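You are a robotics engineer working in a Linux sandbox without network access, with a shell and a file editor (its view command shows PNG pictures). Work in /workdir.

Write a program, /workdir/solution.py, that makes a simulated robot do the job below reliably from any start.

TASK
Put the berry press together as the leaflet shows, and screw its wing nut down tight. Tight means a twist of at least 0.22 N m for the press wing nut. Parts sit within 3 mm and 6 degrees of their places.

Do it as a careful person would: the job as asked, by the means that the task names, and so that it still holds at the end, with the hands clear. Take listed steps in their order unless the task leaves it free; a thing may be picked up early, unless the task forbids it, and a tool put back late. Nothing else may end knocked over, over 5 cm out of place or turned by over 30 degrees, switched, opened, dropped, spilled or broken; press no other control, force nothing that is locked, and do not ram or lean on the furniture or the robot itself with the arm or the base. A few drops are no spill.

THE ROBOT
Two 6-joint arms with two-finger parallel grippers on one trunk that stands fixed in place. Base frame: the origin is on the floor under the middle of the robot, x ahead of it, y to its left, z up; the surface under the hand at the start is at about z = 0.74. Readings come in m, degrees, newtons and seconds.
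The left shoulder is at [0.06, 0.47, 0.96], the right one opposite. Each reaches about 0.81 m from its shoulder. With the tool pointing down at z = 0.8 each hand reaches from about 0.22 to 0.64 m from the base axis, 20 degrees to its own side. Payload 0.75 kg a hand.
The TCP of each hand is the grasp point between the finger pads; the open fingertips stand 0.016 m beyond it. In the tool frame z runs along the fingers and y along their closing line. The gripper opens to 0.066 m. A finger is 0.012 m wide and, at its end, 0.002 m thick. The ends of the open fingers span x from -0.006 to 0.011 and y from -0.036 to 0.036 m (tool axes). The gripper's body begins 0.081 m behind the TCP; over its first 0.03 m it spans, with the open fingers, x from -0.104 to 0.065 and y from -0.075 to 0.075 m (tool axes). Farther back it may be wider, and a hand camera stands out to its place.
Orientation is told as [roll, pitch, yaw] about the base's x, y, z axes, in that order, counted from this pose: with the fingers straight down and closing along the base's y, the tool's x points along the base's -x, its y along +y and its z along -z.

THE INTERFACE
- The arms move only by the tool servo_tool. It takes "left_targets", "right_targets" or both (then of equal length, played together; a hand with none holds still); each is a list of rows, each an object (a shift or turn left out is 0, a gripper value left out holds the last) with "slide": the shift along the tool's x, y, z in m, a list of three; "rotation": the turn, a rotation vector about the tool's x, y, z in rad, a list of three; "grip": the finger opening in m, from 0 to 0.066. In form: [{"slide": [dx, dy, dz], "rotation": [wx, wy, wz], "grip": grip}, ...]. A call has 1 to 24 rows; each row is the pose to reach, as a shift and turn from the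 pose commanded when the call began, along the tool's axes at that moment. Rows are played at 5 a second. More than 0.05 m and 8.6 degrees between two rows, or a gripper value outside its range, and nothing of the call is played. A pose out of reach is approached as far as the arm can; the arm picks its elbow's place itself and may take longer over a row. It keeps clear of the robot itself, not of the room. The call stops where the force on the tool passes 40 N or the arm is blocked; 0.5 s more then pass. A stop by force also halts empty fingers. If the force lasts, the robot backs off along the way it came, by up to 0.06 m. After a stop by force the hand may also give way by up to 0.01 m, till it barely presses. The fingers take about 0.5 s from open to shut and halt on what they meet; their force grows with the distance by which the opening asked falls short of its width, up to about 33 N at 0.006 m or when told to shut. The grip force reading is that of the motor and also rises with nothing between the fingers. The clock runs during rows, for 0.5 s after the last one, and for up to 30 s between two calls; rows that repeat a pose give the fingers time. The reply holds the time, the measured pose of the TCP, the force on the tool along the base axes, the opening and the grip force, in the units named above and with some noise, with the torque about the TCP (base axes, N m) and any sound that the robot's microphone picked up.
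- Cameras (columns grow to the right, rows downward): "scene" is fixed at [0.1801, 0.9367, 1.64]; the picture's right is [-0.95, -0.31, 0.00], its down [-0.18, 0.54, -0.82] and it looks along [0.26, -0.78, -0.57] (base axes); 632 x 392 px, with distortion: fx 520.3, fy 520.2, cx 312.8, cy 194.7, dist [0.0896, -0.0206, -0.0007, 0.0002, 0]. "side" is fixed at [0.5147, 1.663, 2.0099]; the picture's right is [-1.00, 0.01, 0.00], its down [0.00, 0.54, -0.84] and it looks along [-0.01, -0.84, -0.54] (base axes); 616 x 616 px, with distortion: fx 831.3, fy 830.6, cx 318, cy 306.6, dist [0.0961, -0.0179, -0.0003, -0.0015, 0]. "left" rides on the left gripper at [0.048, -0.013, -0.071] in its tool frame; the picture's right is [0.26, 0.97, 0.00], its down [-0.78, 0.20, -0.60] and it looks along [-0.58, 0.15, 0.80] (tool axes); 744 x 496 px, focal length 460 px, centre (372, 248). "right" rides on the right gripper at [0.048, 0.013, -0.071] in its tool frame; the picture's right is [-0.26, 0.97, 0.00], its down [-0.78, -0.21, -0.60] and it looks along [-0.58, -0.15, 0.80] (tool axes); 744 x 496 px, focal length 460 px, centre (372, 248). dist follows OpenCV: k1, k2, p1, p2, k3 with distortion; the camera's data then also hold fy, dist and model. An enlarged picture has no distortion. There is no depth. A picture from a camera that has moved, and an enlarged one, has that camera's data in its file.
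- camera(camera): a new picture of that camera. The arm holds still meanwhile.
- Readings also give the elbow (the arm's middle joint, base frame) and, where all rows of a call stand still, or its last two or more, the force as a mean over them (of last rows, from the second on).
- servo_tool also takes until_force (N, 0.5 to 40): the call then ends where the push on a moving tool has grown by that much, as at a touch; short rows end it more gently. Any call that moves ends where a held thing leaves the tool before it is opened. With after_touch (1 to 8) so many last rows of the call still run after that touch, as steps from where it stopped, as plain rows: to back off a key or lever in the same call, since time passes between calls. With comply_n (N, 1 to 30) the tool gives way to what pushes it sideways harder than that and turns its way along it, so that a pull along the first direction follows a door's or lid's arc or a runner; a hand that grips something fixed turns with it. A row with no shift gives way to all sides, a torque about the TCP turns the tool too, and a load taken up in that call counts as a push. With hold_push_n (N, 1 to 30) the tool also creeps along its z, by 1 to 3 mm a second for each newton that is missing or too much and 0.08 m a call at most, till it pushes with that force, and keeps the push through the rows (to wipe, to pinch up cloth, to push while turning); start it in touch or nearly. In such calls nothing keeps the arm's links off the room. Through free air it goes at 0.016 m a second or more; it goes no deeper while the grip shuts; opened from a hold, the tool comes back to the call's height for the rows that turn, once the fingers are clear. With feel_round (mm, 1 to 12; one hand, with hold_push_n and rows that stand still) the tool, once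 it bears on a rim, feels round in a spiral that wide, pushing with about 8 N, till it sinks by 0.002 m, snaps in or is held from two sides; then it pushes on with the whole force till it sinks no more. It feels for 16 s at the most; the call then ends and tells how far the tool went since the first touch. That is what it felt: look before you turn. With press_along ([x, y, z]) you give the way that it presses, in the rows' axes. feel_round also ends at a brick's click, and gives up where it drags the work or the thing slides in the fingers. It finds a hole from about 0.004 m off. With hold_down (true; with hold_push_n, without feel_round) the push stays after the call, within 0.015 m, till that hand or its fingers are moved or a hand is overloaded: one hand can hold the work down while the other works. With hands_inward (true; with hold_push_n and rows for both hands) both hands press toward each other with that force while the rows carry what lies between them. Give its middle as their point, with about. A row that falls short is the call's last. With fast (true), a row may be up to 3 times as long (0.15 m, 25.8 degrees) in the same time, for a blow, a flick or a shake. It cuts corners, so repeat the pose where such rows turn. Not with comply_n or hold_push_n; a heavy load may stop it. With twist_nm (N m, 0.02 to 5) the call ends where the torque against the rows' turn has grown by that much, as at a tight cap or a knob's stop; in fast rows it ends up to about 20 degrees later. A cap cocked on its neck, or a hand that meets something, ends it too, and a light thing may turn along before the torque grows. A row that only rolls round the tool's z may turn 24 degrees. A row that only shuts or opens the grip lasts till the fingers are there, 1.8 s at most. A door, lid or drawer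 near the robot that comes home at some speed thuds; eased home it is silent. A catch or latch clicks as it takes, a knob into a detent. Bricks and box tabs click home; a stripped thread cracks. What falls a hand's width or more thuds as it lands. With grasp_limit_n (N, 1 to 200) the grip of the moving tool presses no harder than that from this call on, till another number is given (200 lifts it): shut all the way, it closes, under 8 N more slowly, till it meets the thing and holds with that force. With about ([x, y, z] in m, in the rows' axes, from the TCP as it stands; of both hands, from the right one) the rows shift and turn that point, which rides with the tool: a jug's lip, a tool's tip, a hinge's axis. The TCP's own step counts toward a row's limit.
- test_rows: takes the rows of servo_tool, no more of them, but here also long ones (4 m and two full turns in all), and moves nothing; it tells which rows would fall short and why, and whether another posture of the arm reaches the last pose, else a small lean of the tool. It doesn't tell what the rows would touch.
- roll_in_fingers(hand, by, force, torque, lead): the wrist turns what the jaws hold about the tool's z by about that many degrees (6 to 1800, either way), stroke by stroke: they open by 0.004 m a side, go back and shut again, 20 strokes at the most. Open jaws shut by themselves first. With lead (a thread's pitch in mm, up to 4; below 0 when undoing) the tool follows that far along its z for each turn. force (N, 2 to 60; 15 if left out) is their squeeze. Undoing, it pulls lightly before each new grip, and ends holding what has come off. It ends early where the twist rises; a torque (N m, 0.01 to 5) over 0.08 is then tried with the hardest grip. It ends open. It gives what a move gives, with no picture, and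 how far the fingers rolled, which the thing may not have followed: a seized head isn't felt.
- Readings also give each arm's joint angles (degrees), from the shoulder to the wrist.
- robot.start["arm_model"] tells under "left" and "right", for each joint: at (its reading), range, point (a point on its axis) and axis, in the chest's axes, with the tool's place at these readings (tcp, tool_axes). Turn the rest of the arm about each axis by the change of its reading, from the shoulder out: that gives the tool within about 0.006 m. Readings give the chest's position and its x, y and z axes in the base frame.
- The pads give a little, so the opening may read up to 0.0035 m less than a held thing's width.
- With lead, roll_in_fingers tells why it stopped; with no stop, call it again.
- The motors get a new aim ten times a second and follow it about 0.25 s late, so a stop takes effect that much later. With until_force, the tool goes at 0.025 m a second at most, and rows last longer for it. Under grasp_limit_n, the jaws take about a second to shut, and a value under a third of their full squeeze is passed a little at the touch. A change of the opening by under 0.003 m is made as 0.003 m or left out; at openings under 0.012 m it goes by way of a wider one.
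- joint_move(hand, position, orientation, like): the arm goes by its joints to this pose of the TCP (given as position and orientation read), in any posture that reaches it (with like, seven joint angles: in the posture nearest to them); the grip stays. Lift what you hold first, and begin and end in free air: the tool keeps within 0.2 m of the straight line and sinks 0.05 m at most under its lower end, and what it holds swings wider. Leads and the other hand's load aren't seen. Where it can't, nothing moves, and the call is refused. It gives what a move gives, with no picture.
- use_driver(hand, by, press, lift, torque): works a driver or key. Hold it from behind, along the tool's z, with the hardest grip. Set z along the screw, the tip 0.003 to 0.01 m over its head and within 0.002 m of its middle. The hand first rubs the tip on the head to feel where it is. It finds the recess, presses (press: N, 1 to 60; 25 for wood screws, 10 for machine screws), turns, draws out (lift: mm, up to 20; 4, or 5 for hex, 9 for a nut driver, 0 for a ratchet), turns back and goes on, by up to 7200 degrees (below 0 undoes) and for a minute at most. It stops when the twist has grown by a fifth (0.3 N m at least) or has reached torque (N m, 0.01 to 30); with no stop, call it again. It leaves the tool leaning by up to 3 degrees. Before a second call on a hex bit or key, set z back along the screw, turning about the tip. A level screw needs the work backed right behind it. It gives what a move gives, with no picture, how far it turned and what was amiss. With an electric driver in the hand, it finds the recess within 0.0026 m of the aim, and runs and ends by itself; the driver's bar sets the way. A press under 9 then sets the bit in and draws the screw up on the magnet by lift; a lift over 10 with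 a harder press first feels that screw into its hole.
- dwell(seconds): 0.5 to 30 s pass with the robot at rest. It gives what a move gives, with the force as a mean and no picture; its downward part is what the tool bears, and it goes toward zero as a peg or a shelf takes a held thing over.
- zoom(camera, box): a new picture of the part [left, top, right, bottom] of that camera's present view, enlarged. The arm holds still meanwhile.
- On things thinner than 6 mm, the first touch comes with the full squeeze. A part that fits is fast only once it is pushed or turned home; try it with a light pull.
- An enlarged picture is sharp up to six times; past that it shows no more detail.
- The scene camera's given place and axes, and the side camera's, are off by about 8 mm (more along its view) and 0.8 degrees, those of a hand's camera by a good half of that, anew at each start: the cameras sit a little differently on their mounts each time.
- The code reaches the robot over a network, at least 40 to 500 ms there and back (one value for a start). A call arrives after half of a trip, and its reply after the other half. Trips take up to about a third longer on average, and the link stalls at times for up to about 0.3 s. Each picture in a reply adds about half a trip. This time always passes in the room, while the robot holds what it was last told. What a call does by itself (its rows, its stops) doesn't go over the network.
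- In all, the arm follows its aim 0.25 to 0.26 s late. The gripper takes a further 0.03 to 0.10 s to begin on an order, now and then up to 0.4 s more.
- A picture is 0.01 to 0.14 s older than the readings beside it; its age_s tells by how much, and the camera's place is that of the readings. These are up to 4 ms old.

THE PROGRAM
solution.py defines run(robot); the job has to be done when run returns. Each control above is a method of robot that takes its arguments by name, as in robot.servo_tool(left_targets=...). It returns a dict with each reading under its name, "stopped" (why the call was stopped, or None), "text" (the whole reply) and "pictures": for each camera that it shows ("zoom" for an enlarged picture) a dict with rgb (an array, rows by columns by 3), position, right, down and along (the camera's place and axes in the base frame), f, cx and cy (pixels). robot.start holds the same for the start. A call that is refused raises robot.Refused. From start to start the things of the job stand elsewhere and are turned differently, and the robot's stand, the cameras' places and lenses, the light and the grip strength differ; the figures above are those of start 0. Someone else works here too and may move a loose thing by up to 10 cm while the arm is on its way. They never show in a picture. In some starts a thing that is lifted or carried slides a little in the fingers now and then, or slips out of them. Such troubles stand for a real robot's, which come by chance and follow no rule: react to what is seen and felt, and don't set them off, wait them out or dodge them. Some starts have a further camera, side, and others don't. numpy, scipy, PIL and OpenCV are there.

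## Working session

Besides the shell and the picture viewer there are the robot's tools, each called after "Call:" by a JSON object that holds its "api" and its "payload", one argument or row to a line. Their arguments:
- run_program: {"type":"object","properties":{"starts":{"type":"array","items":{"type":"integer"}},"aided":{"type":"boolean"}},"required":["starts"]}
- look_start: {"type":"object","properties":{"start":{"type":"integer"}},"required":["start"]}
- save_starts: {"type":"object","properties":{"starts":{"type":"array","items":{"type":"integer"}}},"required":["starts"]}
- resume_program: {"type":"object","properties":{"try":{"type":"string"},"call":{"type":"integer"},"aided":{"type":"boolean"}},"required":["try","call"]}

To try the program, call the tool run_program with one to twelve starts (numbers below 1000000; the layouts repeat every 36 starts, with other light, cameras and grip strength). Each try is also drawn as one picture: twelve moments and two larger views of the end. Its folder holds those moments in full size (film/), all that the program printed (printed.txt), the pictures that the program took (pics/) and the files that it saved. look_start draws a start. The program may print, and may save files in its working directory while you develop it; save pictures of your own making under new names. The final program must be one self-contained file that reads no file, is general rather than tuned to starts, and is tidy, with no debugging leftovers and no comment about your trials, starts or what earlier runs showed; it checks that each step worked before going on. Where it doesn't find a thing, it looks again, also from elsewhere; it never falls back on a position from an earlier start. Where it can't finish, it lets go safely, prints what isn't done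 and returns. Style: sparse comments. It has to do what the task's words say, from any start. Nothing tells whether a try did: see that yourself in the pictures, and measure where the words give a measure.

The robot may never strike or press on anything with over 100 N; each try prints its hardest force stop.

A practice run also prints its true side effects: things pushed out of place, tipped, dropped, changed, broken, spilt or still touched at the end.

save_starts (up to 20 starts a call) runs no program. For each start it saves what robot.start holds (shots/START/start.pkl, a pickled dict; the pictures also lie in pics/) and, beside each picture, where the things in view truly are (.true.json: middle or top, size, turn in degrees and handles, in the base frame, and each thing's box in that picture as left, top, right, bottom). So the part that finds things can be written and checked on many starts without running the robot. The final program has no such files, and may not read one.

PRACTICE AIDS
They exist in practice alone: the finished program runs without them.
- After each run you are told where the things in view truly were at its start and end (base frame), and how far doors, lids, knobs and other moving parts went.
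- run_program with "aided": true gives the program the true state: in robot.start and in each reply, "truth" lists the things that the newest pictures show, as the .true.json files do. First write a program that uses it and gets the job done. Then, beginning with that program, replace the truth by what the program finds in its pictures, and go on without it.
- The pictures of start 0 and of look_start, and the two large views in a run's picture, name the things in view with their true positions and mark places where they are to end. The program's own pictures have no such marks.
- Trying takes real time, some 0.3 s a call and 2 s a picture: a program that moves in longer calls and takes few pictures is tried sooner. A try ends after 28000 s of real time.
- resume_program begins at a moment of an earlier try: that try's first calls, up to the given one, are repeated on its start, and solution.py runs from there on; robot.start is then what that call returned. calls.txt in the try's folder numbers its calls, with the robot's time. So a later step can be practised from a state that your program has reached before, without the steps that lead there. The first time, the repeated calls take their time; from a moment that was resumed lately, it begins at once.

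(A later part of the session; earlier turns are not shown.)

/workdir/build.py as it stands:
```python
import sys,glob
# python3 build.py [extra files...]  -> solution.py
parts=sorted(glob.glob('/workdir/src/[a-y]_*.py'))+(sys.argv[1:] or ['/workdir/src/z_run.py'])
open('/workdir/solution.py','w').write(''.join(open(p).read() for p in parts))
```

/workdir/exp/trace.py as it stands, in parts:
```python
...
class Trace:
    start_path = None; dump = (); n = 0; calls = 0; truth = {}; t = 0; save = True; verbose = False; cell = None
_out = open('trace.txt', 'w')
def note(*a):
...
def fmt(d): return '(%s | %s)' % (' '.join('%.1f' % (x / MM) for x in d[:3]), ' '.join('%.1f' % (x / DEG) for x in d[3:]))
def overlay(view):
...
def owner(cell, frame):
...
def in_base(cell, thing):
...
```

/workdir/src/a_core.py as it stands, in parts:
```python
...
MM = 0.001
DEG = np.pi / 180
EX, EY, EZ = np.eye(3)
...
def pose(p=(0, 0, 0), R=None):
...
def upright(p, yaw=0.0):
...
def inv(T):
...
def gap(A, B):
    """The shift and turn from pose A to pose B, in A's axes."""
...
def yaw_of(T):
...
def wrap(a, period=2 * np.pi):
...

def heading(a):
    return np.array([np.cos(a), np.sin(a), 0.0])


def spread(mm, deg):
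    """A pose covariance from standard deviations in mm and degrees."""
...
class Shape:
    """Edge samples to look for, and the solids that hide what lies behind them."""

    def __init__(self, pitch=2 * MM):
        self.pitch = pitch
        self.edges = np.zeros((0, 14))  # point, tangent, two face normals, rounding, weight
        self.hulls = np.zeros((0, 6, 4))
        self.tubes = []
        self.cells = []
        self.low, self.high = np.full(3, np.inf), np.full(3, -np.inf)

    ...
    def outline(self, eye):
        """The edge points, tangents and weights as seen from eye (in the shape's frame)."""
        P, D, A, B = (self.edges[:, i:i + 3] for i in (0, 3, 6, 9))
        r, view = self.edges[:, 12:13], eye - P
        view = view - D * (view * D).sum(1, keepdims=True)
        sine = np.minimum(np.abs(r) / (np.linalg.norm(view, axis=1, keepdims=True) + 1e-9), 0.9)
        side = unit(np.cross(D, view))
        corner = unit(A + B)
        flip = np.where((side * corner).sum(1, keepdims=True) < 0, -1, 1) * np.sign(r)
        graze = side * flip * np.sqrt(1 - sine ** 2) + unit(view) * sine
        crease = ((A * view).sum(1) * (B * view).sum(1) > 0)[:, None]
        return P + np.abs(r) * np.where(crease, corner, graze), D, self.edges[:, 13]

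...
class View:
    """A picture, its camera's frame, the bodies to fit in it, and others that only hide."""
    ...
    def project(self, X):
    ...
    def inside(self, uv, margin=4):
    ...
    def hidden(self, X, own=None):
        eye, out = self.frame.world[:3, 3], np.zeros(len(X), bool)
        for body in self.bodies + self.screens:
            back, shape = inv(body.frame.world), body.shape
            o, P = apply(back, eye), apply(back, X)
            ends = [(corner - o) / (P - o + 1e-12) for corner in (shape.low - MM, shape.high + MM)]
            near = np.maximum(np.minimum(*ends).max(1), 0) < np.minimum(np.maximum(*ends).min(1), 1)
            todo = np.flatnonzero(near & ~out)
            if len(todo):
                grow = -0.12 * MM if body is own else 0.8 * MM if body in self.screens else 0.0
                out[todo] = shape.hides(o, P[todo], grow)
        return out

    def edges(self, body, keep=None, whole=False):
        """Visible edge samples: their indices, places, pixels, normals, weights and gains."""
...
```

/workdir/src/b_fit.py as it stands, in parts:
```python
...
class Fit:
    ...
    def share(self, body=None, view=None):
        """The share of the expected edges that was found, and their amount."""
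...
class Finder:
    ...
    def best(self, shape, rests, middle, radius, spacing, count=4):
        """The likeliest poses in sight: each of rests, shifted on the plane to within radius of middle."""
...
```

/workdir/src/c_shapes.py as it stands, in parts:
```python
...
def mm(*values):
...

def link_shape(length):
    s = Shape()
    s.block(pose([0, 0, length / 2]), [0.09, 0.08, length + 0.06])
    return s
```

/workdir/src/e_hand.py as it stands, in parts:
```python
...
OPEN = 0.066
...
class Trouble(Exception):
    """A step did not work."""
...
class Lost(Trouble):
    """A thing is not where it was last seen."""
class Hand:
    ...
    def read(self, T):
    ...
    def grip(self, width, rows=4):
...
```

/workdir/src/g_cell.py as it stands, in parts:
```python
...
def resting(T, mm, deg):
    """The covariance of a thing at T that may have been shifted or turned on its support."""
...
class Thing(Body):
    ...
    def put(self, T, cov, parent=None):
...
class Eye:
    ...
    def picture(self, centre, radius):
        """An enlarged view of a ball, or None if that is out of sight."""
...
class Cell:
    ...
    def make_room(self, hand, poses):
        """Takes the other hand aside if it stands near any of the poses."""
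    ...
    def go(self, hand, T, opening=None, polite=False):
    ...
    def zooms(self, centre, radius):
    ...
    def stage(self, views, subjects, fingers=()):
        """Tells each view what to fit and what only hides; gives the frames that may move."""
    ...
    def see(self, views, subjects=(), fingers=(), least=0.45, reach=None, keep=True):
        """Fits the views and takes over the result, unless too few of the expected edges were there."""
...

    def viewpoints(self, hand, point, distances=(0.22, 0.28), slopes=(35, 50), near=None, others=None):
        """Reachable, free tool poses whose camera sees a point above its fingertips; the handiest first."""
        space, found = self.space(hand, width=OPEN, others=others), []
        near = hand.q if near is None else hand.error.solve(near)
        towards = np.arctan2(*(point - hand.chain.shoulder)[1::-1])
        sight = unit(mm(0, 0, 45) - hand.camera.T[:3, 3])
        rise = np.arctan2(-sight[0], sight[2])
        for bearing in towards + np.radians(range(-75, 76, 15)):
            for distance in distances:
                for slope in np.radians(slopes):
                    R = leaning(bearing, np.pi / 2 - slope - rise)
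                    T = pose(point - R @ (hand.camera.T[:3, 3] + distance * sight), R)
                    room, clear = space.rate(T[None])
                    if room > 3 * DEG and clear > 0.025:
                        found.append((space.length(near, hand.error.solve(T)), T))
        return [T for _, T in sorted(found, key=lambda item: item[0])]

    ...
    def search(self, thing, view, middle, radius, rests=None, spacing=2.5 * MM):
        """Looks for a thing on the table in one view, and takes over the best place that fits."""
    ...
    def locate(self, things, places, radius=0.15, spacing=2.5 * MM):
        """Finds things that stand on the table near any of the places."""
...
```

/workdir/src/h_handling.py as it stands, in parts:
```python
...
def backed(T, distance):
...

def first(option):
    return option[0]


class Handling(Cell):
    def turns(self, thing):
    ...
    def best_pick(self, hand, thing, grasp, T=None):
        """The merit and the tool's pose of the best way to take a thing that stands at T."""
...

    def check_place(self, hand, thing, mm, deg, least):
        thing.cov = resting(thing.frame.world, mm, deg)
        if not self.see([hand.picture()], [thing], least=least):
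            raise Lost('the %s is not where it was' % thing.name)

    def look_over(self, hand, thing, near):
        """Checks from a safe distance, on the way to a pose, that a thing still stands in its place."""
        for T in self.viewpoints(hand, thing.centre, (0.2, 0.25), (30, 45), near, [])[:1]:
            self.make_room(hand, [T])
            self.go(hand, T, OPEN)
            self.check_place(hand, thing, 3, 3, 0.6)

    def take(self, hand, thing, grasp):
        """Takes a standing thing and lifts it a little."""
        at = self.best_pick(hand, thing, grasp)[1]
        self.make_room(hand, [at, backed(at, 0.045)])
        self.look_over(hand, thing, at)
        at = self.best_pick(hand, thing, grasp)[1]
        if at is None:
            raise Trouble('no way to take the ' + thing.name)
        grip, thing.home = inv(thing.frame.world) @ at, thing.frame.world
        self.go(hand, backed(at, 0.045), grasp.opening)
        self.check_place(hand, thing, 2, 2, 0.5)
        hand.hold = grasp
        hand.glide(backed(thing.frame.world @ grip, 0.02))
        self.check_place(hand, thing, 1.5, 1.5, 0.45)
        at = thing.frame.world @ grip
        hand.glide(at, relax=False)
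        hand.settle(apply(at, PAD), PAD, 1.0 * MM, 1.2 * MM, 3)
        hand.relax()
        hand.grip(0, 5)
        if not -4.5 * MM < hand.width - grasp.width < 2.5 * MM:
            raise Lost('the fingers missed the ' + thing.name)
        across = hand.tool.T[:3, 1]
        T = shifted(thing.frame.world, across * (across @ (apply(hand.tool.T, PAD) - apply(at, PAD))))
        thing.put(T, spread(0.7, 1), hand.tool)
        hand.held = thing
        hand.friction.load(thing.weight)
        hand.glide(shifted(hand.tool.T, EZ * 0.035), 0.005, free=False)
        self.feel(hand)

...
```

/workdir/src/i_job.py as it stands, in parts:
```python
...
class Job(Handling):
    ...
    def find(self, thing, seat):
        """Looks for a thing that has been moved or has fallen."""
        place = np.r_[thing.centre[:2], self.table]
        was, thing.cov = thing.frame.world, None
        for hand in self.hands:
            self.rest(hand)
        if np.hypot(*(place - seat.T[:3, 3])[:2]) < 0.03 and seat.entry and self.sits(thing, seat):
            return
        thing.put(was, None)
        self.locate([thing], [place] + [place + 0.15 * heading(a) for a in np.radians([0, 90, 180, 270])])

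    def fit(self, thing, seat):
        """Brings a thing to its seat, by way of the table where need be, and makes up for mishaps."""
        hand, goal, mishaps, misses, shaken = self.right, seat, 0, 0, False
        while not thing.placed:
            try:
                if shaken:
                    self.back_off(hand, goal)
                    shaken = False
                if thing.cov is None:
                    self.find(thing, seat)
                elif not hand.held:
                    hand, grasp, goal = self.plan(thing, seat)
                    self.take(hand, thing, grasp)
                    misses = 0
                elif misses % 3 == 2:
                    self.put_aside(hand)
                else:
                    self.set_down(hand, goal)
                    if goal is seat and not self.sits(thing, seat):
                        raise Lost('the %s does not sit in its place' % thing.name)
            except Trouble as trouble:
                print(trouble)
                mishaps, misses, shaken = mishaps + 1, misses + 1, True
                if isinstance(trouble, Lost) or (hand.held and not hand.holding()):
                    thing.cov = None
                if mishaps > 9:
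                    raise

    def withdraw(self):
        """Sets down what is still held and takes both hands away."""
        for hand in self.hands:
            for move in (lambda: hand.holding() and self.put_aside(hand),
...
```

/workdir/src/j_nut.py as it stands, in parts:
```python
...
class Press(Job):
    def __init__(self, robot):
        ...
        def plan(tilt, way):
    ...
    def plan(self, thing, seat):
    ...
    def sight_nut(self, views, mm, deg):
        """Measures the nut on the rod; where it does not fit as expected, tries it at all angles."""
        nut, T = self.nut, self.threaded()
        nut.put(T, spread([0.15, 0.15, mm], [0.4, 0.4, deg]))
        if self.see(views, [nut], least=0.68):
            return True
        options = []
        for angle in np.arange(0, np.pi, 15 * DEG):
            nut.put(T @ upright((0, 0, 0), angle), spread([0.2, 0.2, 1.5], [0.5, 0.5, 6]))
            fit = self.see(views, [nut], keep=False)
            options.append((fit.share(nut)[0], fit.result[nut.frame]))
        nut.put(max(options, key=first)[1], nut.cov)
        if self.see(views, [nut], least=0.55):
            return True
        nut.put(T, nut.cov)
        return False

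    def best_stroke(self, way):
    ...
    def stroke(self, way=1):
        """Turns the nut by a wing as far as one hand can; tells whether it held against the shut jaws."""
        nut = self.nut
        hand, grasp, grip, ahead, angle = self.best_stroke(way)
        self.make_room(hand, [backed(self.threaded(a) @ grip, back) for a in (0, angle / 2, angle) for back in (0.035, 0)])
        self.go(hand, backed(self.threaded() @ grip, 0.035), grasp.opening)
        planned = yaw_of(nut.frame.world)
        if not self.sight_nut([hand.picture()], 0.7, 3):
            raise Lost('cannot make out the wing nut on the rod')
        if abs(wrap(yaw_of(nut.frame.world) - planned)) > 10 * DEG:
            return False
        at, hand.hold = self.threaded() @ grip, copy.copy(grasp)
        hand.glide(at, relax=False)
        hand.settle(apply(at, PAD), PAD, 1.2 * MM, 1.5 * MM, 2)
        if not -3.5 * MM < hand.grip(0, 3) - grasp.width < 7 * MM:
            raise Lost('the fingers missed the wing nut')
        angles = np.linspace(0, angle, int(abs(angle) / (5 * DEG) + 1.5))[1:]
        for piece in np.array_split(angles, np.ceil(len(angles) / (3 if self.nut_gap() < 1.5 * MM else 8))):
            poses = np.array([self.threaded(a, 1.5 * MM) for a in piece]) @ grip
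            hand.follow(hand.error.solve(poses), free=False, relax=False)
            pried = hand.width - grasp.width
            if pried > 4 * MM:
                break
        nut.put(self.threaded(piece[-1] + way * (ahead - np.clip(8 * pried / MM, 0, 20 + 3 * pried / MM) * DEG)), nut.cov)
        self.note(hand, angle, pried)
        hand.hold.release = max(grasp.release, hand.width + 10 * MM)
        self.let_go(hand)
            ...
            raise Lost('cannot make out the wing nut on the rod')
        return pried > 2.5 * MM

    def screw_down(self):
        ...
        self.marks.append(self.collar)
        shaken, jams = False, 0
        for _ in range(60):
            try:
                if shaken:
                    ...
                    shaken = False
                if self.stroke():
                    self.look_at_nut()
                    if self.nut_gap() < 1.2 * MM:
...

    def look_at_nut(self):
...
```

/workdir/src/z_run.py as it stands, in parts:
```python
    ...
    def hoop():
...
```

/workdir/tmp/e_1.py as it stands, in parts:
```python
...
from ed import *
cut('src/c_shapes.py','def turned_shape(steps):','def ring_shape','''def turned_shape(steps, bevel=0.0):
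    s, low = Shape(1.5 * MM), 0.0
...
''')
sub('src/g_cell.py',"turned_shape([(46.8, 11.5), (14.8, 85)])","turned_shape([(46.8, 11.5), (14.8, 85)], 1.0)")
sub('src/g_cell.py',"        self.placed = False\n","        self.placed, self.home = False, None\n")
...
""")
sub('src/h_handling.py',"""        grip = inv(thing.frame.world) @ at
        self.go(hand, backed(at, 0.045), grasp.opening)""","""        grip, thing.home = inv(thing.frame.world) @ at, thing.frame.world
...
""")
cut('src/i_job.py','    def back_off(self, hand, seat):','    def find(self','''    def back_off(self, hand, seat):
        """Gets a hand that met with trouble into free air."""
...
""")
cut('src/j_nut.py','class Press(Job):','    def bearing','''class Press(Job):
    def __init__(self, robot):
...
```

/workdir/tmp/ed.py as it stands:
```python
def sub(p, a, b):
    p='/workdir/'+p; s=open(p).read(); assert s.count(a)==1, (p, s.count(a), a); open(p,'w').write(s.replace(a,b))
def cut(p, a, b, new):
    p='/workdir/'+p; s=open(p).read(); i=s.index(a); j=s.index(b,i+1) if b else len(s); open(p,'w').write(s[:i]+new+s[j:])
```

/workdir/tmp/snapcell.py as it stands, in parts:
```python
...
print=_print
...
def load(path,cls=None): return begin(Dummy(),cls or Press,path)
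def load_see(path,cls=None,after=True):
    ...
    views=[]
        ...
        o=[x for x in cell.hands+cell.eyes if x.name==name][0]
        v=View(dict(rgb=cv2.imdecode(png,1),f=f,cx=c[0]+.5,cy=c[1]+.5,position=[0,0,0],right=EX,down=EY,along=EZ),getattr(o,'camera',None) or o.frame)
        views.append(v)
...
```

```bash
cd /workdir && cat > tmp/show.py <<'EOF'
exec(open('/workdir/tmp/snapcell.py').read())
def show(path,out,after=False,crop=None):
    cell,views,subs,a,k=load_see(path,after=after)
    cell.stage(views,subs)
    ims=[overlay(v) for v in views]
    h=max(i.shape[0] for i in ims)
    ims=[np.pad(i,((0,h-i.shape[0]),(0,0),(0,0))) for i in ims]
    cv2.imwrite(out,np.hstack(ims))
    return cell,views,subs,a,k
if __name__=='__main__':
    outs=[]
    for n,p in enumerate(sys.argv[1:]):
        cell,views,subs,a,k=show('/workdir/'+p,'/workdir/tmp/s%d.png'%n)
        print(p,k,in_base(cell,subs[0]),'rack',in_base(cell,cell.rack))
        for seed in range(3):
            fit=cell.see(views,subs,keep=False); print(['%s %.2f(%d)'%(owner(cell,b.frame),s,n) for (v,b),(s,n) in fit.support.items()], fmt(gap(subs[0].frame.T,fit.result[subs[0].frame])))
            break
EOF
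python3 tmp/show.py runs/031_start4/see026.pkl runs/031_start6/see026.pkl && python3 mont.py tmp/m.png 2 1 tmp/s0.png tmp/s1.png
```

```text
runs/031_start4/see026.pkl {'least': 0.6} xyz [-28.4 334.6   8.4] yaw 90.1 tilt 0.1 rack xyz [ 19.7 270.6   0.3] yaw 0.1 tilt 0.1
['base 0.61(331)', 'rack 0.78(318)', 'stave 0.48(199)'] (4.6 -0.2 0.6 | 0.3 0.0 -0.1)
runs/031_start6/see026.pkl {'least': 0.6} xyz [-27.9 334.4   7.9] yaw 90.0 tilt 0.1 rack xyz [ 20.1 270.4  -0.1] yaw -0.0 tilt 0.1
['base 0.66(333)', 'rack 0.86(319)', 'stave 0.59(198)'] (4.7 -0.3 0.6 | 0.3 0.0 -0.3)
```

View /workdir/tmp/m.png

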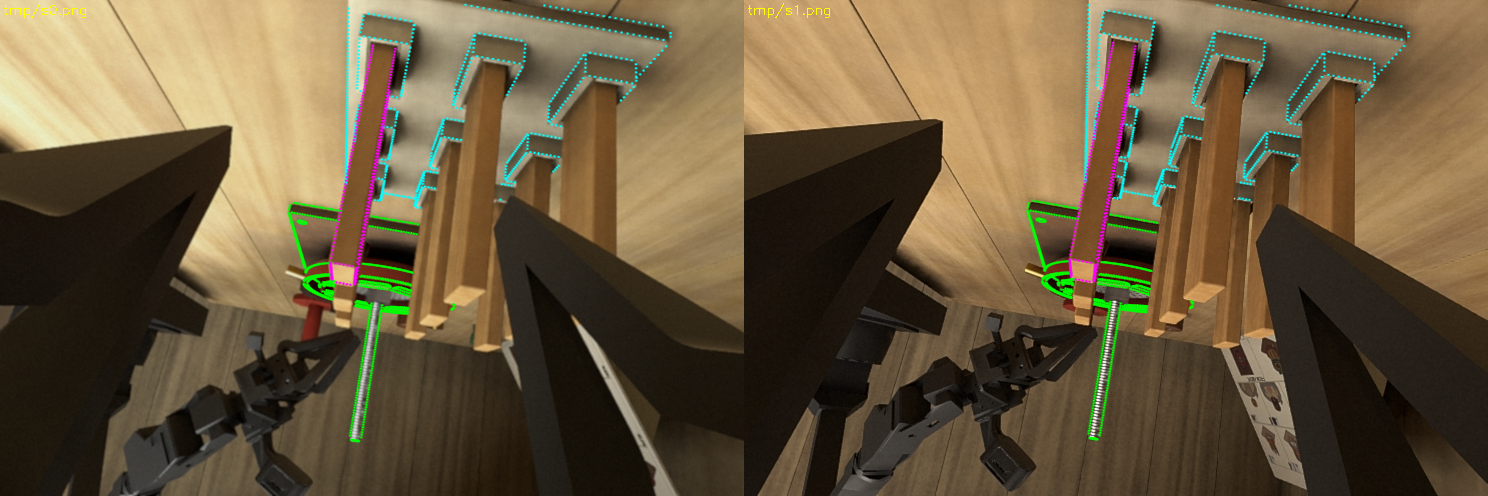

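```bash
cd /workdir && ls runs/031_start*/see*.pkl | tr '\n' ' '; python3 tmp/show.py runs/031_start1/see054.pkl runs/031_start6/see078.pkl && python3 mont.py tmp/m.png 1 0.8 tmp/s0.png tmp/s1.png
```

```text
runs/031_start1/see052.pkl runs/031_start1/see054.pkl runs/031_start1/see055.pkl runs/031_start1/see200.pkl runs/031_start2/see070.pkl runs/031_start3/see110.pkl runs/031_start3/see189.pkl runs/031_start4/see026.pkl runs/031_start4/see055.pkl runs/031_start4/see184.pkl runs/031_start5/see124.pkl runs/031_start5/see183.pkl runs/031_start6/see026.pkl runs/031_start6/see078.pkl runs/031_start1/see054.pkl {'least': 0.68} xyz [-174.3   50.3   11.5] yaw 105.4 tilt 0.2 rack xyz [ 20.1 270.1  -0.5] yaw -0.1 tilt 0.1
['base 0.92(243)', 'stave 0.65(144)', 'base 0.89(383)', 'rack 0.83(47)', 'stave 0.65(157)', 'base 0.91(699)', 'stave 0.35(84)'] (0.3 0.0 0.8 | -0.0 0.5 -0.4)
runs/031_start6/see078.pkl {'least': 0.68} xyz [-55.7  -0.5  66.2] yaw 89.8 tilt 0.2 rack xyz [ 20.1 270.4  -0.1] yaw -0.0 tilt 0.1
['base 0.80(150)', 'stave 0.79(114)', 'base 0.84(576)', 'rack 0.82(204)', 'stave 0.57(207)', 'base 0.85(678)', 'stave 0.71(45)'] (0.2 0.0 0.0 | 0.0 -0.1 0.1)
```

View /workdir/tmp/m.png

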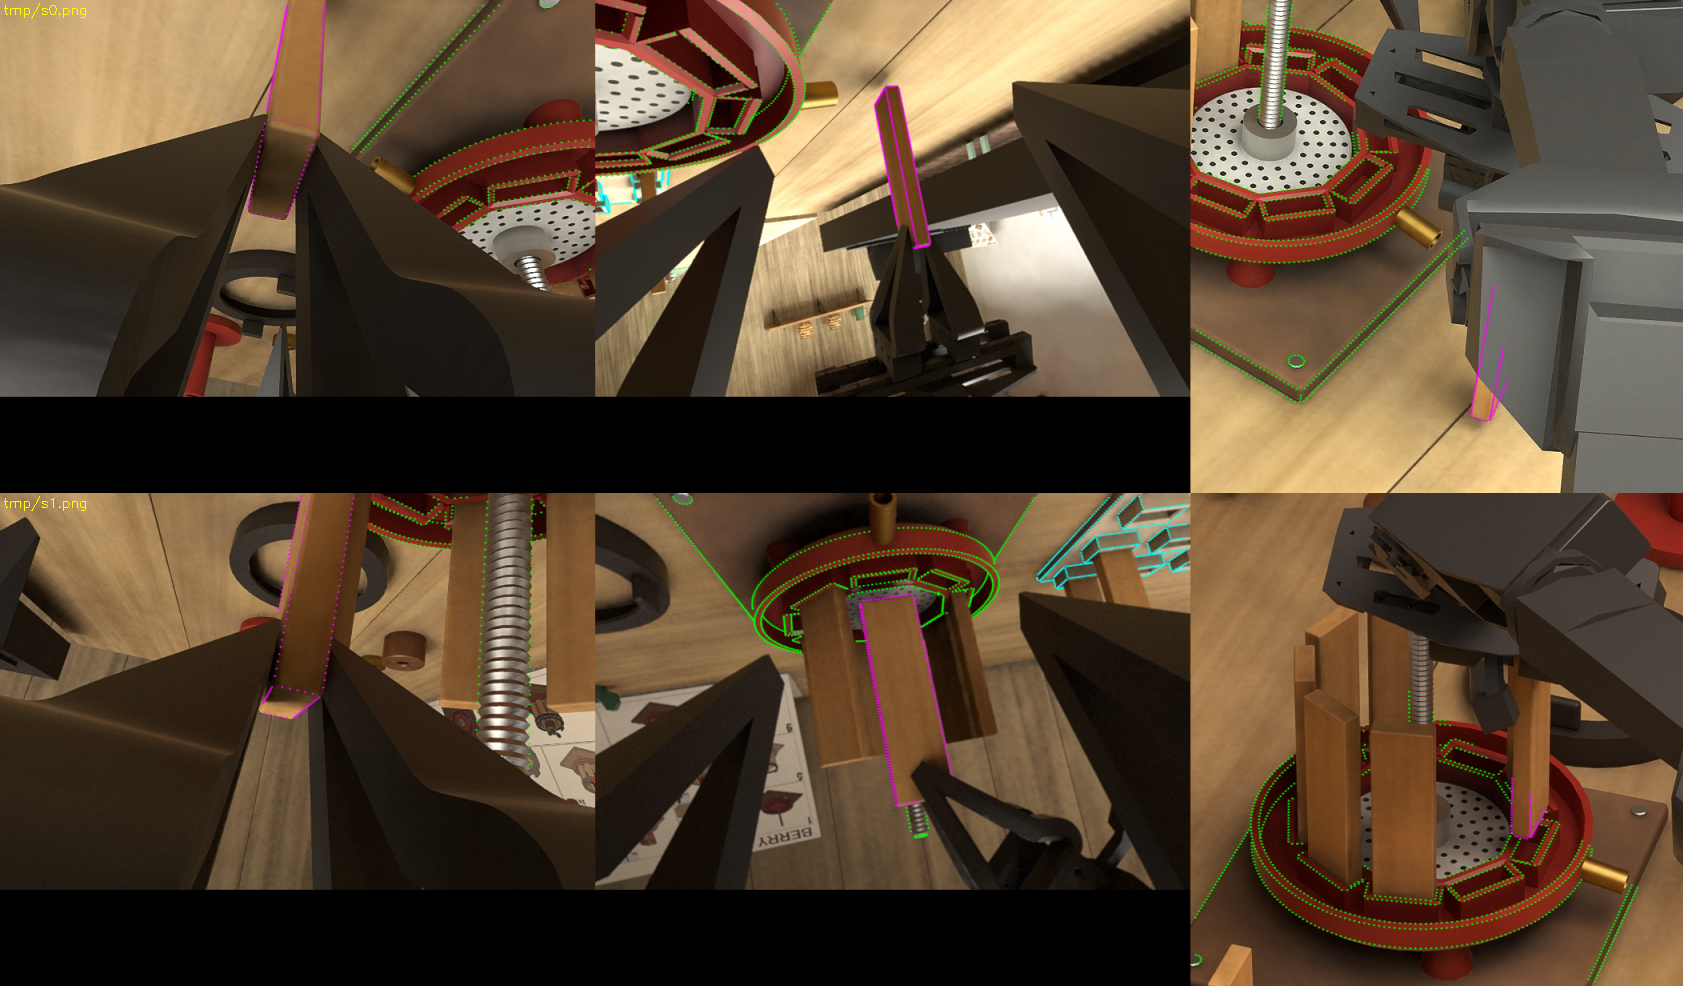

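```bash
cd /workdir && cat > tmp/e_2.py <<'EOF'
import sys; sys.path.insert(0,'/workdir/tmp')
from ed import *
sub('src/a_core.py',"np.where(crease, corner, graze), D, self.edges[:, 13]","np.where(crease, corner, graze), D, self.edges[:, 13] * np.where(crease[:, 0], 0.5, 1)")
sub('src/a_core.py',"""    def __init__(self, pitch=2 * MM):
        self.pitch = pitch
""","""    def __init__(self, pitch=2 * MM, halo=0.8 * MM):
        self.pitch, self.halo = pitch, halo
""")
sub('src/a_core.py',"for corner in (shape.low - MM, shape.high + MM)]","for corner in (shape.low - shape.halo, shape.high + shape.halo)]")
sub('src/a_core.py',"else 0.8 * MM if body in self.screens","else shape.halo if body in self.screens")
sub('src/c_shapes.py',"""def link_shape(length):
    s = Shape()
""","""def link_shape(length):
    s = Shape(halo=12 * MM)
""")
sub('src/g_cell.py',"    def viewpoints(self",'''    def scan(self, views, thing, cov):
        """Turns a thing about its axis to the angle at which it fits the views best."""
        T, options = thing.frame.world, []
        for angle in np.arange(0, thing.symmetry, 15 * DEG):
            thing.put(T @ upright((0, 0, 0), angle), cov)
            fit = self.see(views, [thing], keep=False)
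            options.append((fit.share(thing)[0], fit.result[thing.frame]))
        thing.put(max(options, key=first)[1], cov)

    def viewpoints(self''')
sub('src/h_handling.py',"""def first(option):
    return option[0]


""","")
sub('src/a_core.py',"def heading(a):","""def first(option):
    return option[0]


def heading(a):""")
cut('src/j_nut.py',"        options = []\n        for angle in np.arange(0, np.pi, 15","        if self.see(views, [nut], least=0.55)","        self.scan(views, nut, spread([0.2, 0.2, 1.5], [0.5, 0.5, 6]))\n")
EOF
python3 tmp/e_2.py; cat > tmp/t2.py <<'EOF'
exec(open('/workdir/tmp/snapcell.py').read())
import json,re
from PIL import Image
def pic(path):
    d=json.load(open(path[:-4]+'.json')); d['rgb']=np.array(Image.open(path).convert('RGB')); return d
if __name__=='__main__':
  for i,true in zip(range(1,7),(-84,-94,-84,-96,-99,-93)):
    r='/workdir/runs/031_start%d/'%i
    c=load(r+'snap_00.pkl')
    call=int(re.search(r'\[(\d+) [^\n]*search[^\n]*hoop',open(r+'trace.txt').read()).group(1))
    fs=sorted(glob.glob(r+'pics/*zoom*.png'))
    for f in [f for f in fs if abs(int(os.path.basename(f)[:3])-call)<=0]:
        d=pic(f); v=View(d,c.eyes[0].frame)
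        T=c.hoop.frame.world; out=[]
        for a in np.arange(0,180,15):
            c.hoop.put(upright(T[:3,3],(true+a)*DEG),resting(T,1,6))
            fit=c.see([v],[c.hoop],keep=False); out.append(fit.share(c.hoop)[0])
        print(i,os.path.basename(f),'bel %.0f'%wrap(yaw_of(T)/DEG-true,180),np.round(out,2))
EOF
python3 tmp/t2.py; head -c 600 runs/031_start1/pics/045_zoom.json; ls runs/031_start1/pics | sed -n 20,40p | tr '\n' ' '
```

```text
017_zoom.png 018_zoom.json 018_zoom.png 023_left.json 023_left.png 027_left.json 027_left.png 030_left.json 030_left.png 039_right.json 039_right.png 043_right.json 043_right.png 047_right.json 047_right.png 051_zoom.json 051_zoom.png 055_left.json 055_left.png 056_zoom.json 056_zoom.png head: cannot open 'runs/031_start1/pics/045_zoom.json' for reading: No such file or directory
```

```bash
cd /workdir && sed -n 1,6p runs/031_start1/calls.txt; sed -n 36,42p runs/031_start1/calls.txt; ls runs/031_start1/pics | grep png | sed -n 20,26p | tr '\n' ' '; cat > tmp/t2.py <<'EOF'
exec(open('/workdir/tmp/snapcell.py').read())
import json,re
from PIL import Image
def pic(path):
    d=json.load(open(path[:-4]+'.json')); d['rgb']=np.array(Image.open(path).convert('RGB')); return d
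def pics_of(r):
    return sorted((f for f in glob.glob(r+'pics/*.png') if not os.path.basename(f).startswith('000')),key=lambda f:int(os.path.basename(f).split('_')[0]))
if __name__=='__main__':
  for i,true in zip(range(1,7),(-84,-94,-84,-96,-99,-93)):
    r='/workdir/runs/031_start%d/'%i
    c=load(r+'snap_00.pkl')
    for f in [f for f in pics_of(r) if 'zoom' in f and 56<int(os.path.basename(f).split('_')[0])<68]:
        d=pic(f)
        if np.linalg.norm(np.array(d['position'])-c.eyes[0].frame.T[:3,3])>.1: continue
        v=View(d,c.eyes[0].frame)
        T=c.hoop.frame.world; out=[]
        if not v.inside(v.project(c.hoop.centre)[0],40): continue
        for a in np.arange(0,180,15):
            c.hoop.put(upright(T[:3,3],(true+a)*DEG),resting(T,1,6))
            fit=c.see([v],[c.hoop],keep=False); out.append(fit.share(c.hoop)[0])
        print(i,os.path.basename(f),'bel %.0f'%wrap(yaw_of(T)/DEG-true,180),np.round(out,2))
        c.hoop.put(T,c.hoop.cov)
EOF
python3 tmp/t2.py
```

```text
1 1.0 s joint_move
2 6.5 s servo_tool
3 7.7 s servo_tool
4 7.9 s camera
5 8.9 s joint_move
6 14.5 s servo_tool
36 114.1 s servo_tool
37 114.3 s zoom
38 126.0 s servo_tool
39 127.7 s servo_tool
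40 127.8 s camera
41 128.1 s zoom
42 128.4 s zoom
056_zoom.png 057_zoom.png 061_zoom.png 062_zoom.png 064_zoom.png 068_right.png 071_right.png 1 061_zoom.png bel -42 [0.85 0.84 0.84 0.84 0.84 0.86 0.86 0.86 0.86 0.86 0.86 0.87]
2 059_zoom.png bel 0 [0.84 0.69 0.69 0.7  0.7  0.71 0.73 0.73 0.73 0.71 0.7  0.72]
3 058_zoom.png bel 1 [0.91 0.75 0.75 0.74 0.75 0.76 0.76 0.76 0.76 0.76 0.75 0.77]
3 059_zoom.png bel 1 [0.9  0.69 0.67 0.7  0.75 0.76 0.78 0.76 0.77 0.76 0.75 0.77]
4 062_zoom.png bel -1 [0.88 0.75 0.74 0.74 0.74 0.75 0.76 0.77 0.78 0.77 0.78 0.79]
4 063_zoom.png bel -1 [0.92 0.75 0.73 0.73 0.74 0.75 0.77 0.81 0.83 0.83 0.83 0.83]
5 058_zoom.png bel 2 [0.92 0.83 0.8  0.81 0.8  0.8  0.8  0.79 0.81 0.81 0.81 0.83]
5 059_zoom.png bel 2 [0.86 0.78 0.75 0.72 0.73 0.72 0.73 0.72 0.76 0.73 0.72 0.75]
6 066_zoom.png bel 0 [0.94 0.75 0.76 0.77 0.77 0.78 0.78 0.79 0.79 0.79 0.77 0.81]
6 067_zoom.png bel 0 [0.95 0.79 0.77 0.77 0.78 0.79 0.8  0.81 0.79 0.79 0.78 0.81]
```

```bash
cd /workdir && python3 mont.py tmp/m.png 3 0.8 runs/031_start1/v015_scene.jpg runs/031_start1/v103_right.jpg runs/031_start1/v104_right.jpg
```

```text
(no output)
```

View /workdir/tmp/m.png

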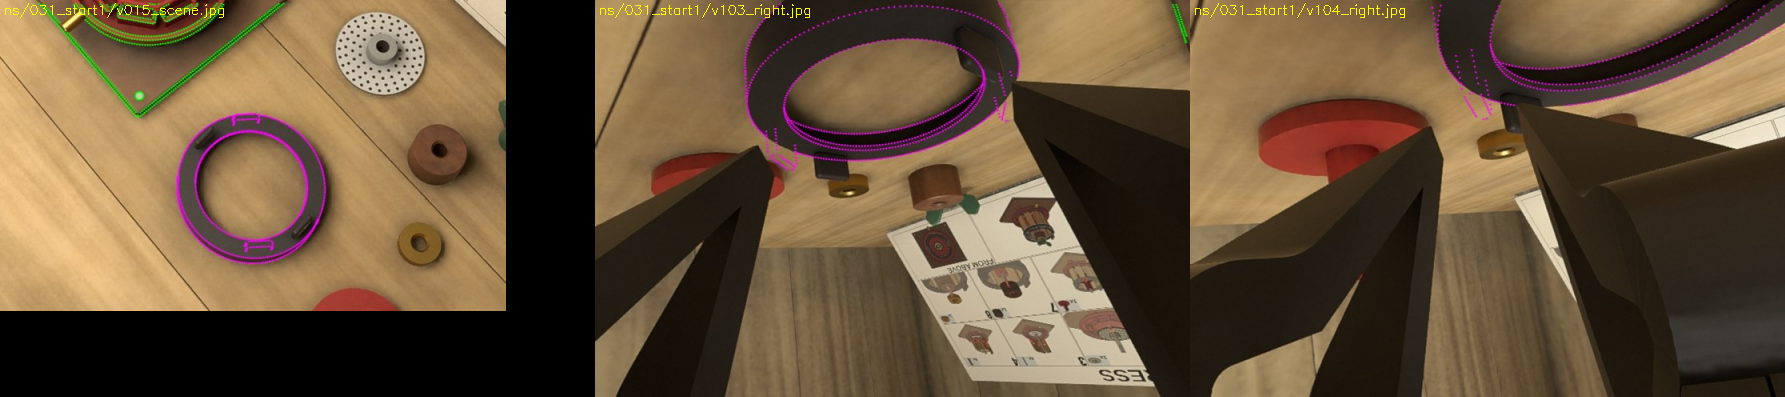

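```bash
cd /workdir && cat > tmp/t3.py <<'EOF'
exec(open('/workdir/tmp/t2.py').read().split("if __name__")[0])
r='/workdir/runs/031_start1/'
c=load(r+'snap_00.pkl')
d=pic(r+'pics/061_zoom.png'); v=View(d,c.eyes[0].frame)
T=c.hoop.frame.world
c.hoop.put(upright(T[:3,3],-83*DEG),resting(T,1,6)); c.stage([v],[c.hoop])
im=overlay(v); u=v.project(c.hoop.centre)[0].astype(int)
a=np.hstack([x[max(u[1]-110,0):u[1]+110,u[0]-120:u[0]+120] for x in (im,v.rgb[...,::-1])])
cv2.imwrite('/workdir/tmp/m.png',cv2.resize(a,None,fx=3,fy=3,interpolation=cv2.INTER_CUBIC))
fit=c.see([v],[c.hoop],keep=False); print(fit.share(c.hoop), fmt(gap(c.hoop.frame.T,fit.result[c.hoop.frame])))
EOF
python3 tmp/t3.py
```

```text
(np.float64(0.8518150302650092), np.float64(404.87842700761905)) (-0.0 0.0 0.1 | 0.0 0.0 -0.7)
```

View /workdir/tmp/m.png

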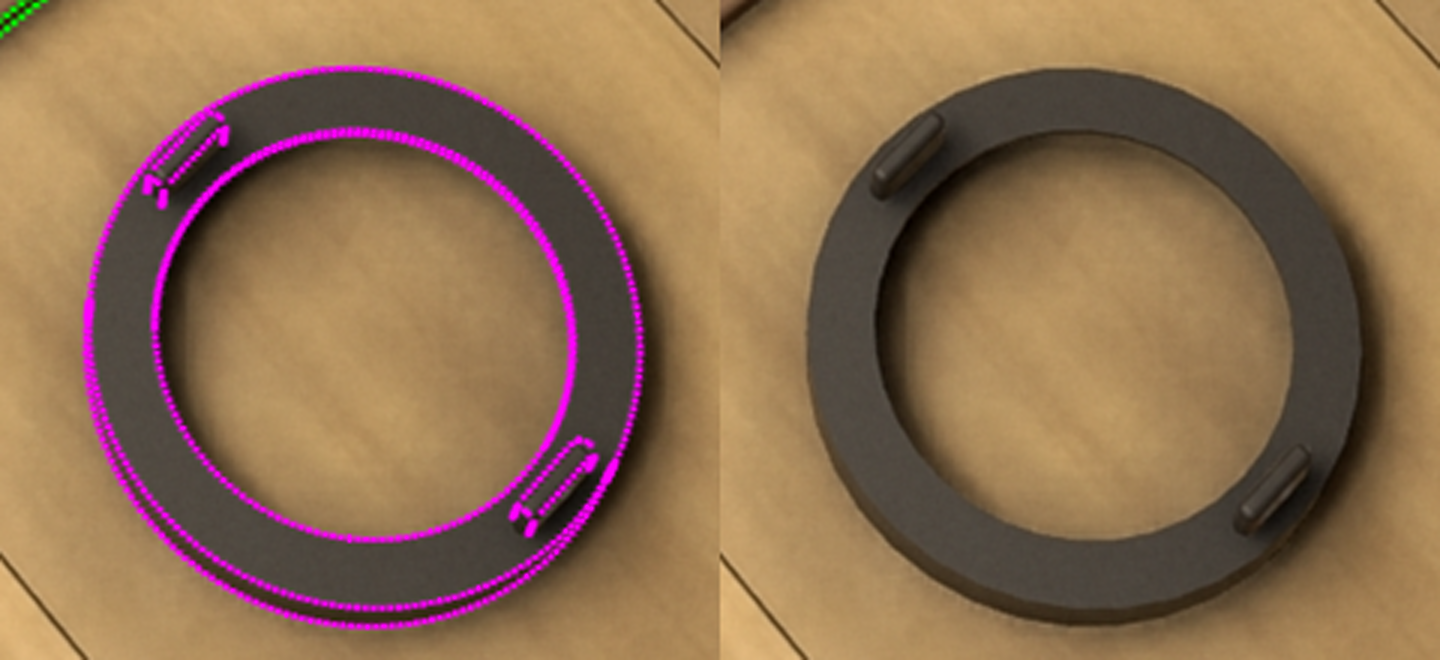

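```bash
cd /workdir && cat > tmp/pics.py <<'EOF'
exec(open('/workdir/tmp/snapcell.py').read())
import json,re
from PIL import Image
def pic(path):
    d=json.load(open(path[:-4]+'.json')); d['rgb']=np.array(Image.open(path).convert('RGB')); return d
def pics_of(r):
    fs=sorted((f for f in glob.glob(r+'pics/*.png') if not os.path.basename(f).startswith('000')),key=lambda f:int(os.path.basename(f).split('_')[0]))
    calls=[int(l.split()[0]) for l in open(r+'calls.txt') if l.split()[-1] in ('camera','zoom')]
    return dict(zip(calls[-len(fs):],fs))
def hand_view(c,f):
    h=c.left if 'left' in os.path.basename(f) else c.right
    v=View(pic(f),h.camera); h.read(v.given@inv(h.given_mount)); return h,v
EOF
cat > tmp/t3.py <<'EOF'
exec(open('/workdir/tmp/pics.py').read())
for i,true in zip(range(1,7),(-84,-94,-84,-96,-99,-93)):
    r='/workdir/runs/031_start%d/'%i
    c=load(r+'snap_10.pkl'); P=pics_of(r)
    call=min(k for k in P if k>Trace.calls)
    h,v=hand_view(c,P[call])
    for f,s in zip(h.fingers,(1,-1)): f.frame.T=pose(EY*s*.033)
    c.hoop.cov=resting(c.hoop.frame.T,3,3); c.see([v],[c.hoop])
    T=c.hoop.frame.world; out=[]
    for a in np.arange(0,180,15)+7:
        c.hoop.put(upright(T[:3,3],(true+a)*DEG),resting(T,1,6))
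        fit=c.see([v],[c.hoop],keep=False); out.append(fit.share(c.hoop)[0])
    print(i,os.path.basename(P[call]),np.round(out,2))
EOF
python3 tmp/t3.py
```

```text
1 625_right.png [0.81 0.76 0.76 0.76 0.76 0.77 0.77 0.78 0.8  0.81 0.81 0.82]
2 650_right.png [0.76 0.75 0.7  0.71 0.7  0.74 0.76 0.76 0.72 0.71 0.72 0.75]
3 679_right.png [0.86 0.76 0.7  0.73 0.74 0.77 0.77 0.76 0.73 0.73 0.76 0.79]
4 653_right.png [0.92 0.88 0.82 0.79 0.78 0.78 0.77 0.77 0.77 0.78 0.81 0.91]
5 663_right.png [0.9  0.79 0.77 0.78 0.79 0.81 0.79 0.78 0.77 0.77 0.79 0.84]
6 658_right.png [0.84 0.78 0.74 0.74 0.74 0.74 0.72 0.74 0.74 0.75 0.77 0.78]
```

```bash
cd /workdir && cat > tmp/t3.py <<'EOF'
exec(open('/workdir/tmp/pics.py').read())
import time
for i,true in zip(range(1,7),(-84,-94,-84,-96,-99,-93)):
    r='/workdir/runs/031_start%d/'%i
    c=load(r+'snap_10.pkl'); P=pics_of(r)
    call=min(k for k in P if k>Trace.calls)
    h,v=hand_view(c,P[call])
    for f,s in zip(h.fingers,(1,-1)): f.frame.T=pose(EY*s*.033)
    c.hoop.cov=resting(c.hoop.frame.T,3,3); c.see([v],[c.hoop])
    T=c.hoop.frame.world; out=[]; t=time.time()
    for a in np.arange(0,180,5)+2:
        c.hoop.put(upright(T[:3,3],(true+a)*DEG),resting(T,.3,3))
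        fit=c.see([v],[c.hoop],reach=0,keep=False); s,n=fit.share(c.hoop); out.append(n*(s-.4))
    out=np.array(out)
    print(i,np.round(out-np.median(out)).astype(int),'%.1f'%(time.time()-t))
EOF
python3 tmp/t3.py
```

```text
1 [ 35  17   6  -4 -10 -11 -11  -8  -6  -8  -7  -7  -8  -5 -10 -10  -7  -8  -7  -1   6   2  -4   1   4   5   9   9  10   5  13  15  11  18  24  45] 0.8
2 [84 23  4 -7 14 -5 -8 -8 -5 -9 -3 -2 -4 -5 -1  0  5  8 11 10  8  6 11  4  2 -1 -3  0 -5 -6 -5 -1  3  7 13 81] 2.9
3 [ 55  51  24  17   4  -1  -1 -12  -9 -11  -2   0   3  -5   4  -1   4   4   4   5   3   0   0  -4 -10 -12 -11 -12  -9  -5  -3   0  11   8  23  46] 1.7
4 [59 48 30 31 30 29 24  8 11  6  2 -1 -6 -8 -7 -7 -5 -5 -3 -4 -7 -8 -7 -7 -8 -8 -9 -5 -2  1 18 17 18 35 46 60] 1.4
5 [44 49 21 16  9  8  0 -1  4 -4  0 -1 -2 -4 -3 -1  1  0 -2 -1 -5 -9 -7 -7 -4 -4  3  2 -3 -3  0  9 11 17 18 46] 1.1
6 [ 32  38  19   9  13   4   1  -4   1   0   2   0  -5  -6  -8  -4  -4  -8 -13 -13  -7  -5 -10  -9 -11  -5  -6  -3   6   0  11  18  13  16  20  41] 1.3
```

```bash
cd /workdir && cat > tmp/e_3.py <<'EOF'
import sys; sys.path.insert(0,'/workdir/tmp')
from ed import *
cut('src/g_cell.py',"    def scan(self","    def viewpoints(self",'''    def scan(self, views, thing, cov):
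        """Turns a thing about its axis to the angle at which it fits the views best."""
        T, options = thing.frame.world, []
        for angle in np.arange(0, thing.symmetry, 5 * DEG):
            thing.put(T @ upright((0, 0, 0), wrap(angle, thing.symmetry)), cov)
            fit = self.see(views, [thing], reach=0, keep=False)
            share, amount = fit.share(thing)
            options.append((amount * (share - 0.4), fit.result[thing.frame]))
        thing.put(max(options, key=first)[1], cov)

''')
sub('src/j_nut.py',"spread([0.2, 0.2, 1.5], [0.5, 0.5, 6])","spread([0.2, 0.2, 1.5], [0.5, 0.5, 3])")
cut('src/h_handling.py',"    def check_place(self","        grip, thing.home =",'''    def check_place(self, hand, thing, mm, deg, least):
        thing.cov, views = resting(thing.frame.world, mm, deg), [hand.picture()]
        if not (self.see(views, [thing], least=least)
                or self.see(views + self.zooms(thing.centre, 0.12), [thing], least=least)):
            raise Lost('the %s is not where it was' % thing.name)
        return views

    def look_over(self, hand, thing, near):
        """Checks from a safe distance, on the way to a pose, that a thing still stands in its place."""
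        for T in self.viewpoints(hand, thing.centre, (0.2, 0.25), (30, 45), near, [])[:1]:
            self.make_room(hand, [T])
            self.go(hand, T, OPEN)
            views = self.check_place(hand, thing, 3, 3, 0.6)
            if thing is self.hoop:
                self.scan(views, thing, resting(thing.frame.world, 0.3, 3))

    def take(self, hand, thing, grasp):
        """Takes a standing thing and lifts it a little, unless a closer look calls for a new plan."""
        at, was = self.best_pick(hand, thing, grasp)[1], thing.frame.world
        self.make_room(hand, [at, backed(at, 0.045)])
        self.look_over(hand, thing, at)
        at = self.best_pick(hand, thing, grasp)[1]
        if at is None or np.abs(gap(was, thing.frame.world)[3:]).max() > 15 * DEG:
            return
''')
sub('src/i_job.py',"""        thing.put(was, None)
        self.locate(""","""        for T in [was] if thing.home is None else [thing.home]:
            thing.put(T, resting(T, 3, 4))
            if self.see(self.zooms(thing.centre, 0.12), [thing], least=0.75):
                return
        thing.put(was, None)
        self.locate(""")
sub('src/i_job.py',"""        while not thing.placed:
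            try:""","""        for _ in range(50):
            try:""")
sub('src/i_job.py',"""                if mishaps > 9:
                    raise
""","""                if mishaps > 9:
                    raise
            if thing.placed:
                return
        raise Trouble('the %s does not get to its place' % thing.name)
""")
sub('src/j_nut.py',"""        if not -3.5 * MM < hand.grip(0, 3) - grasp.width < 7 * MM:
            raise Lost('the fingers missed the wing nut')
""","""        if not -3.5 * MM < hand.grip(0, 3) - grasp.width < 7 * MM:
            raise Lost('the fingers missed the wing nut')
        enough = np.interp(hand.squeeze, [20, 33], mm(10, 6))
""")
sub('src/j_nut.py',"if pried > 4 * MM:","if pried > enough:")
sub('src/j_nut.py',"        return pried > 2.5 * MM\n","        return pried / enough if pried > 2.5 * MM else 0.0\n")
sub('src/j_nut.py',"            return False\n        at, hand.hold","            return 0.0\n        at, hand.hold")
sub('src/j_nut.py','''tells whether it held against the shut jaws."""''','''tells how hard it held against the jaws (1: tight)."""''')
sub('src/j_nut.py',"        shaken, jams = False, 0\n","        shaken, jams, held = False, 0, 0.0\n")
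sub('src/j_nut.py',"""                if self.stroke():
                    self.look_at_nut()""","""                before, held = held, self.stroke()
                if held >= 1 or (held and before):
                    self.look_at_nut()""")
sub('src/j_nut.py',"np.clip(8 * pried / MM, 0, 20 + 3 * pried / MM)","np.clip(8 * pried / MM, 0, 8 + 3.3 * abs(pried) / MM)")
EOF
python3 tmp/e_3.py; sed -n '/def find/,/def fit/p' src/i_job.py
```

```text
    def find(self, thing, seat):
        """Looks for a thing that has been moved or has fallen."""
        place = np.r_[thing.centre[:2], self.table]
        was, thing.cov = thing.frame.world, None
        for hand in self.hands:
            self.rest(hand)
        if np.hypot(*(place - seat.T[:3, 3])[:2]) < 0.03 and seat.entry and self.sits(thing, seat):
            return
        for T in [was] if thing.home is None else [thing.home]:
            thing.put(T, resting(T, 3, 4))
            if self.see(self.zooms(thing.centre, 0.12), [thing], least=0.75):
                return
        thing.put(was, None)
        self.locate([thing], [place] + [place + 0.15 * heading(a) for a in np.radians([0, 90, 180, 270])])

    def fit(self, thing, seat):
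```

```bash
cd /workdir && python3 - <<'EOF'
import sys; sys.path.insert(0,'/workdir/tmp')
from ed import *
sub('src/i_job.py',"for T in [was] if thing.home is None else [thing.home]:","for T in [was] + [thing.home] * (thing.home is not None):")
EOF
python3 build.py exp/trace.py src/z_run.py exp/full.py && python3 -c "import ast;ast.parse(open('/workdir/solution.py').read())" && cat > ev.sh <<'EOF'
#!/bin/bash
# ev.sh NNN : events of all tries of a run
for r in $(ls -d runs/$1_start* | sort -V); do echo "== $r"; grep "PRINT\|FOUND\|FAILED\|TEXT" $r/trace.txt | grep -v "sight_nut FAILED\|PRINT real\|held thing left.*TEXT\|TEXT stopped" | sed 's/; believed.*//; s/; the commanded.*//' | cut -c1-${W:-170};  grep "SITS.*wing" $r/trace.txt | sed 's/.*\] yaw \([-0-9.]*\) tilt.*TRUE.*/start yaw \1/' | tr '\n' ' '; grep STROKE $r/trace.txt | tail -1 | cut -c1-70; done
EOF
chmod +x ev.sh
```

```text
(no output)
```

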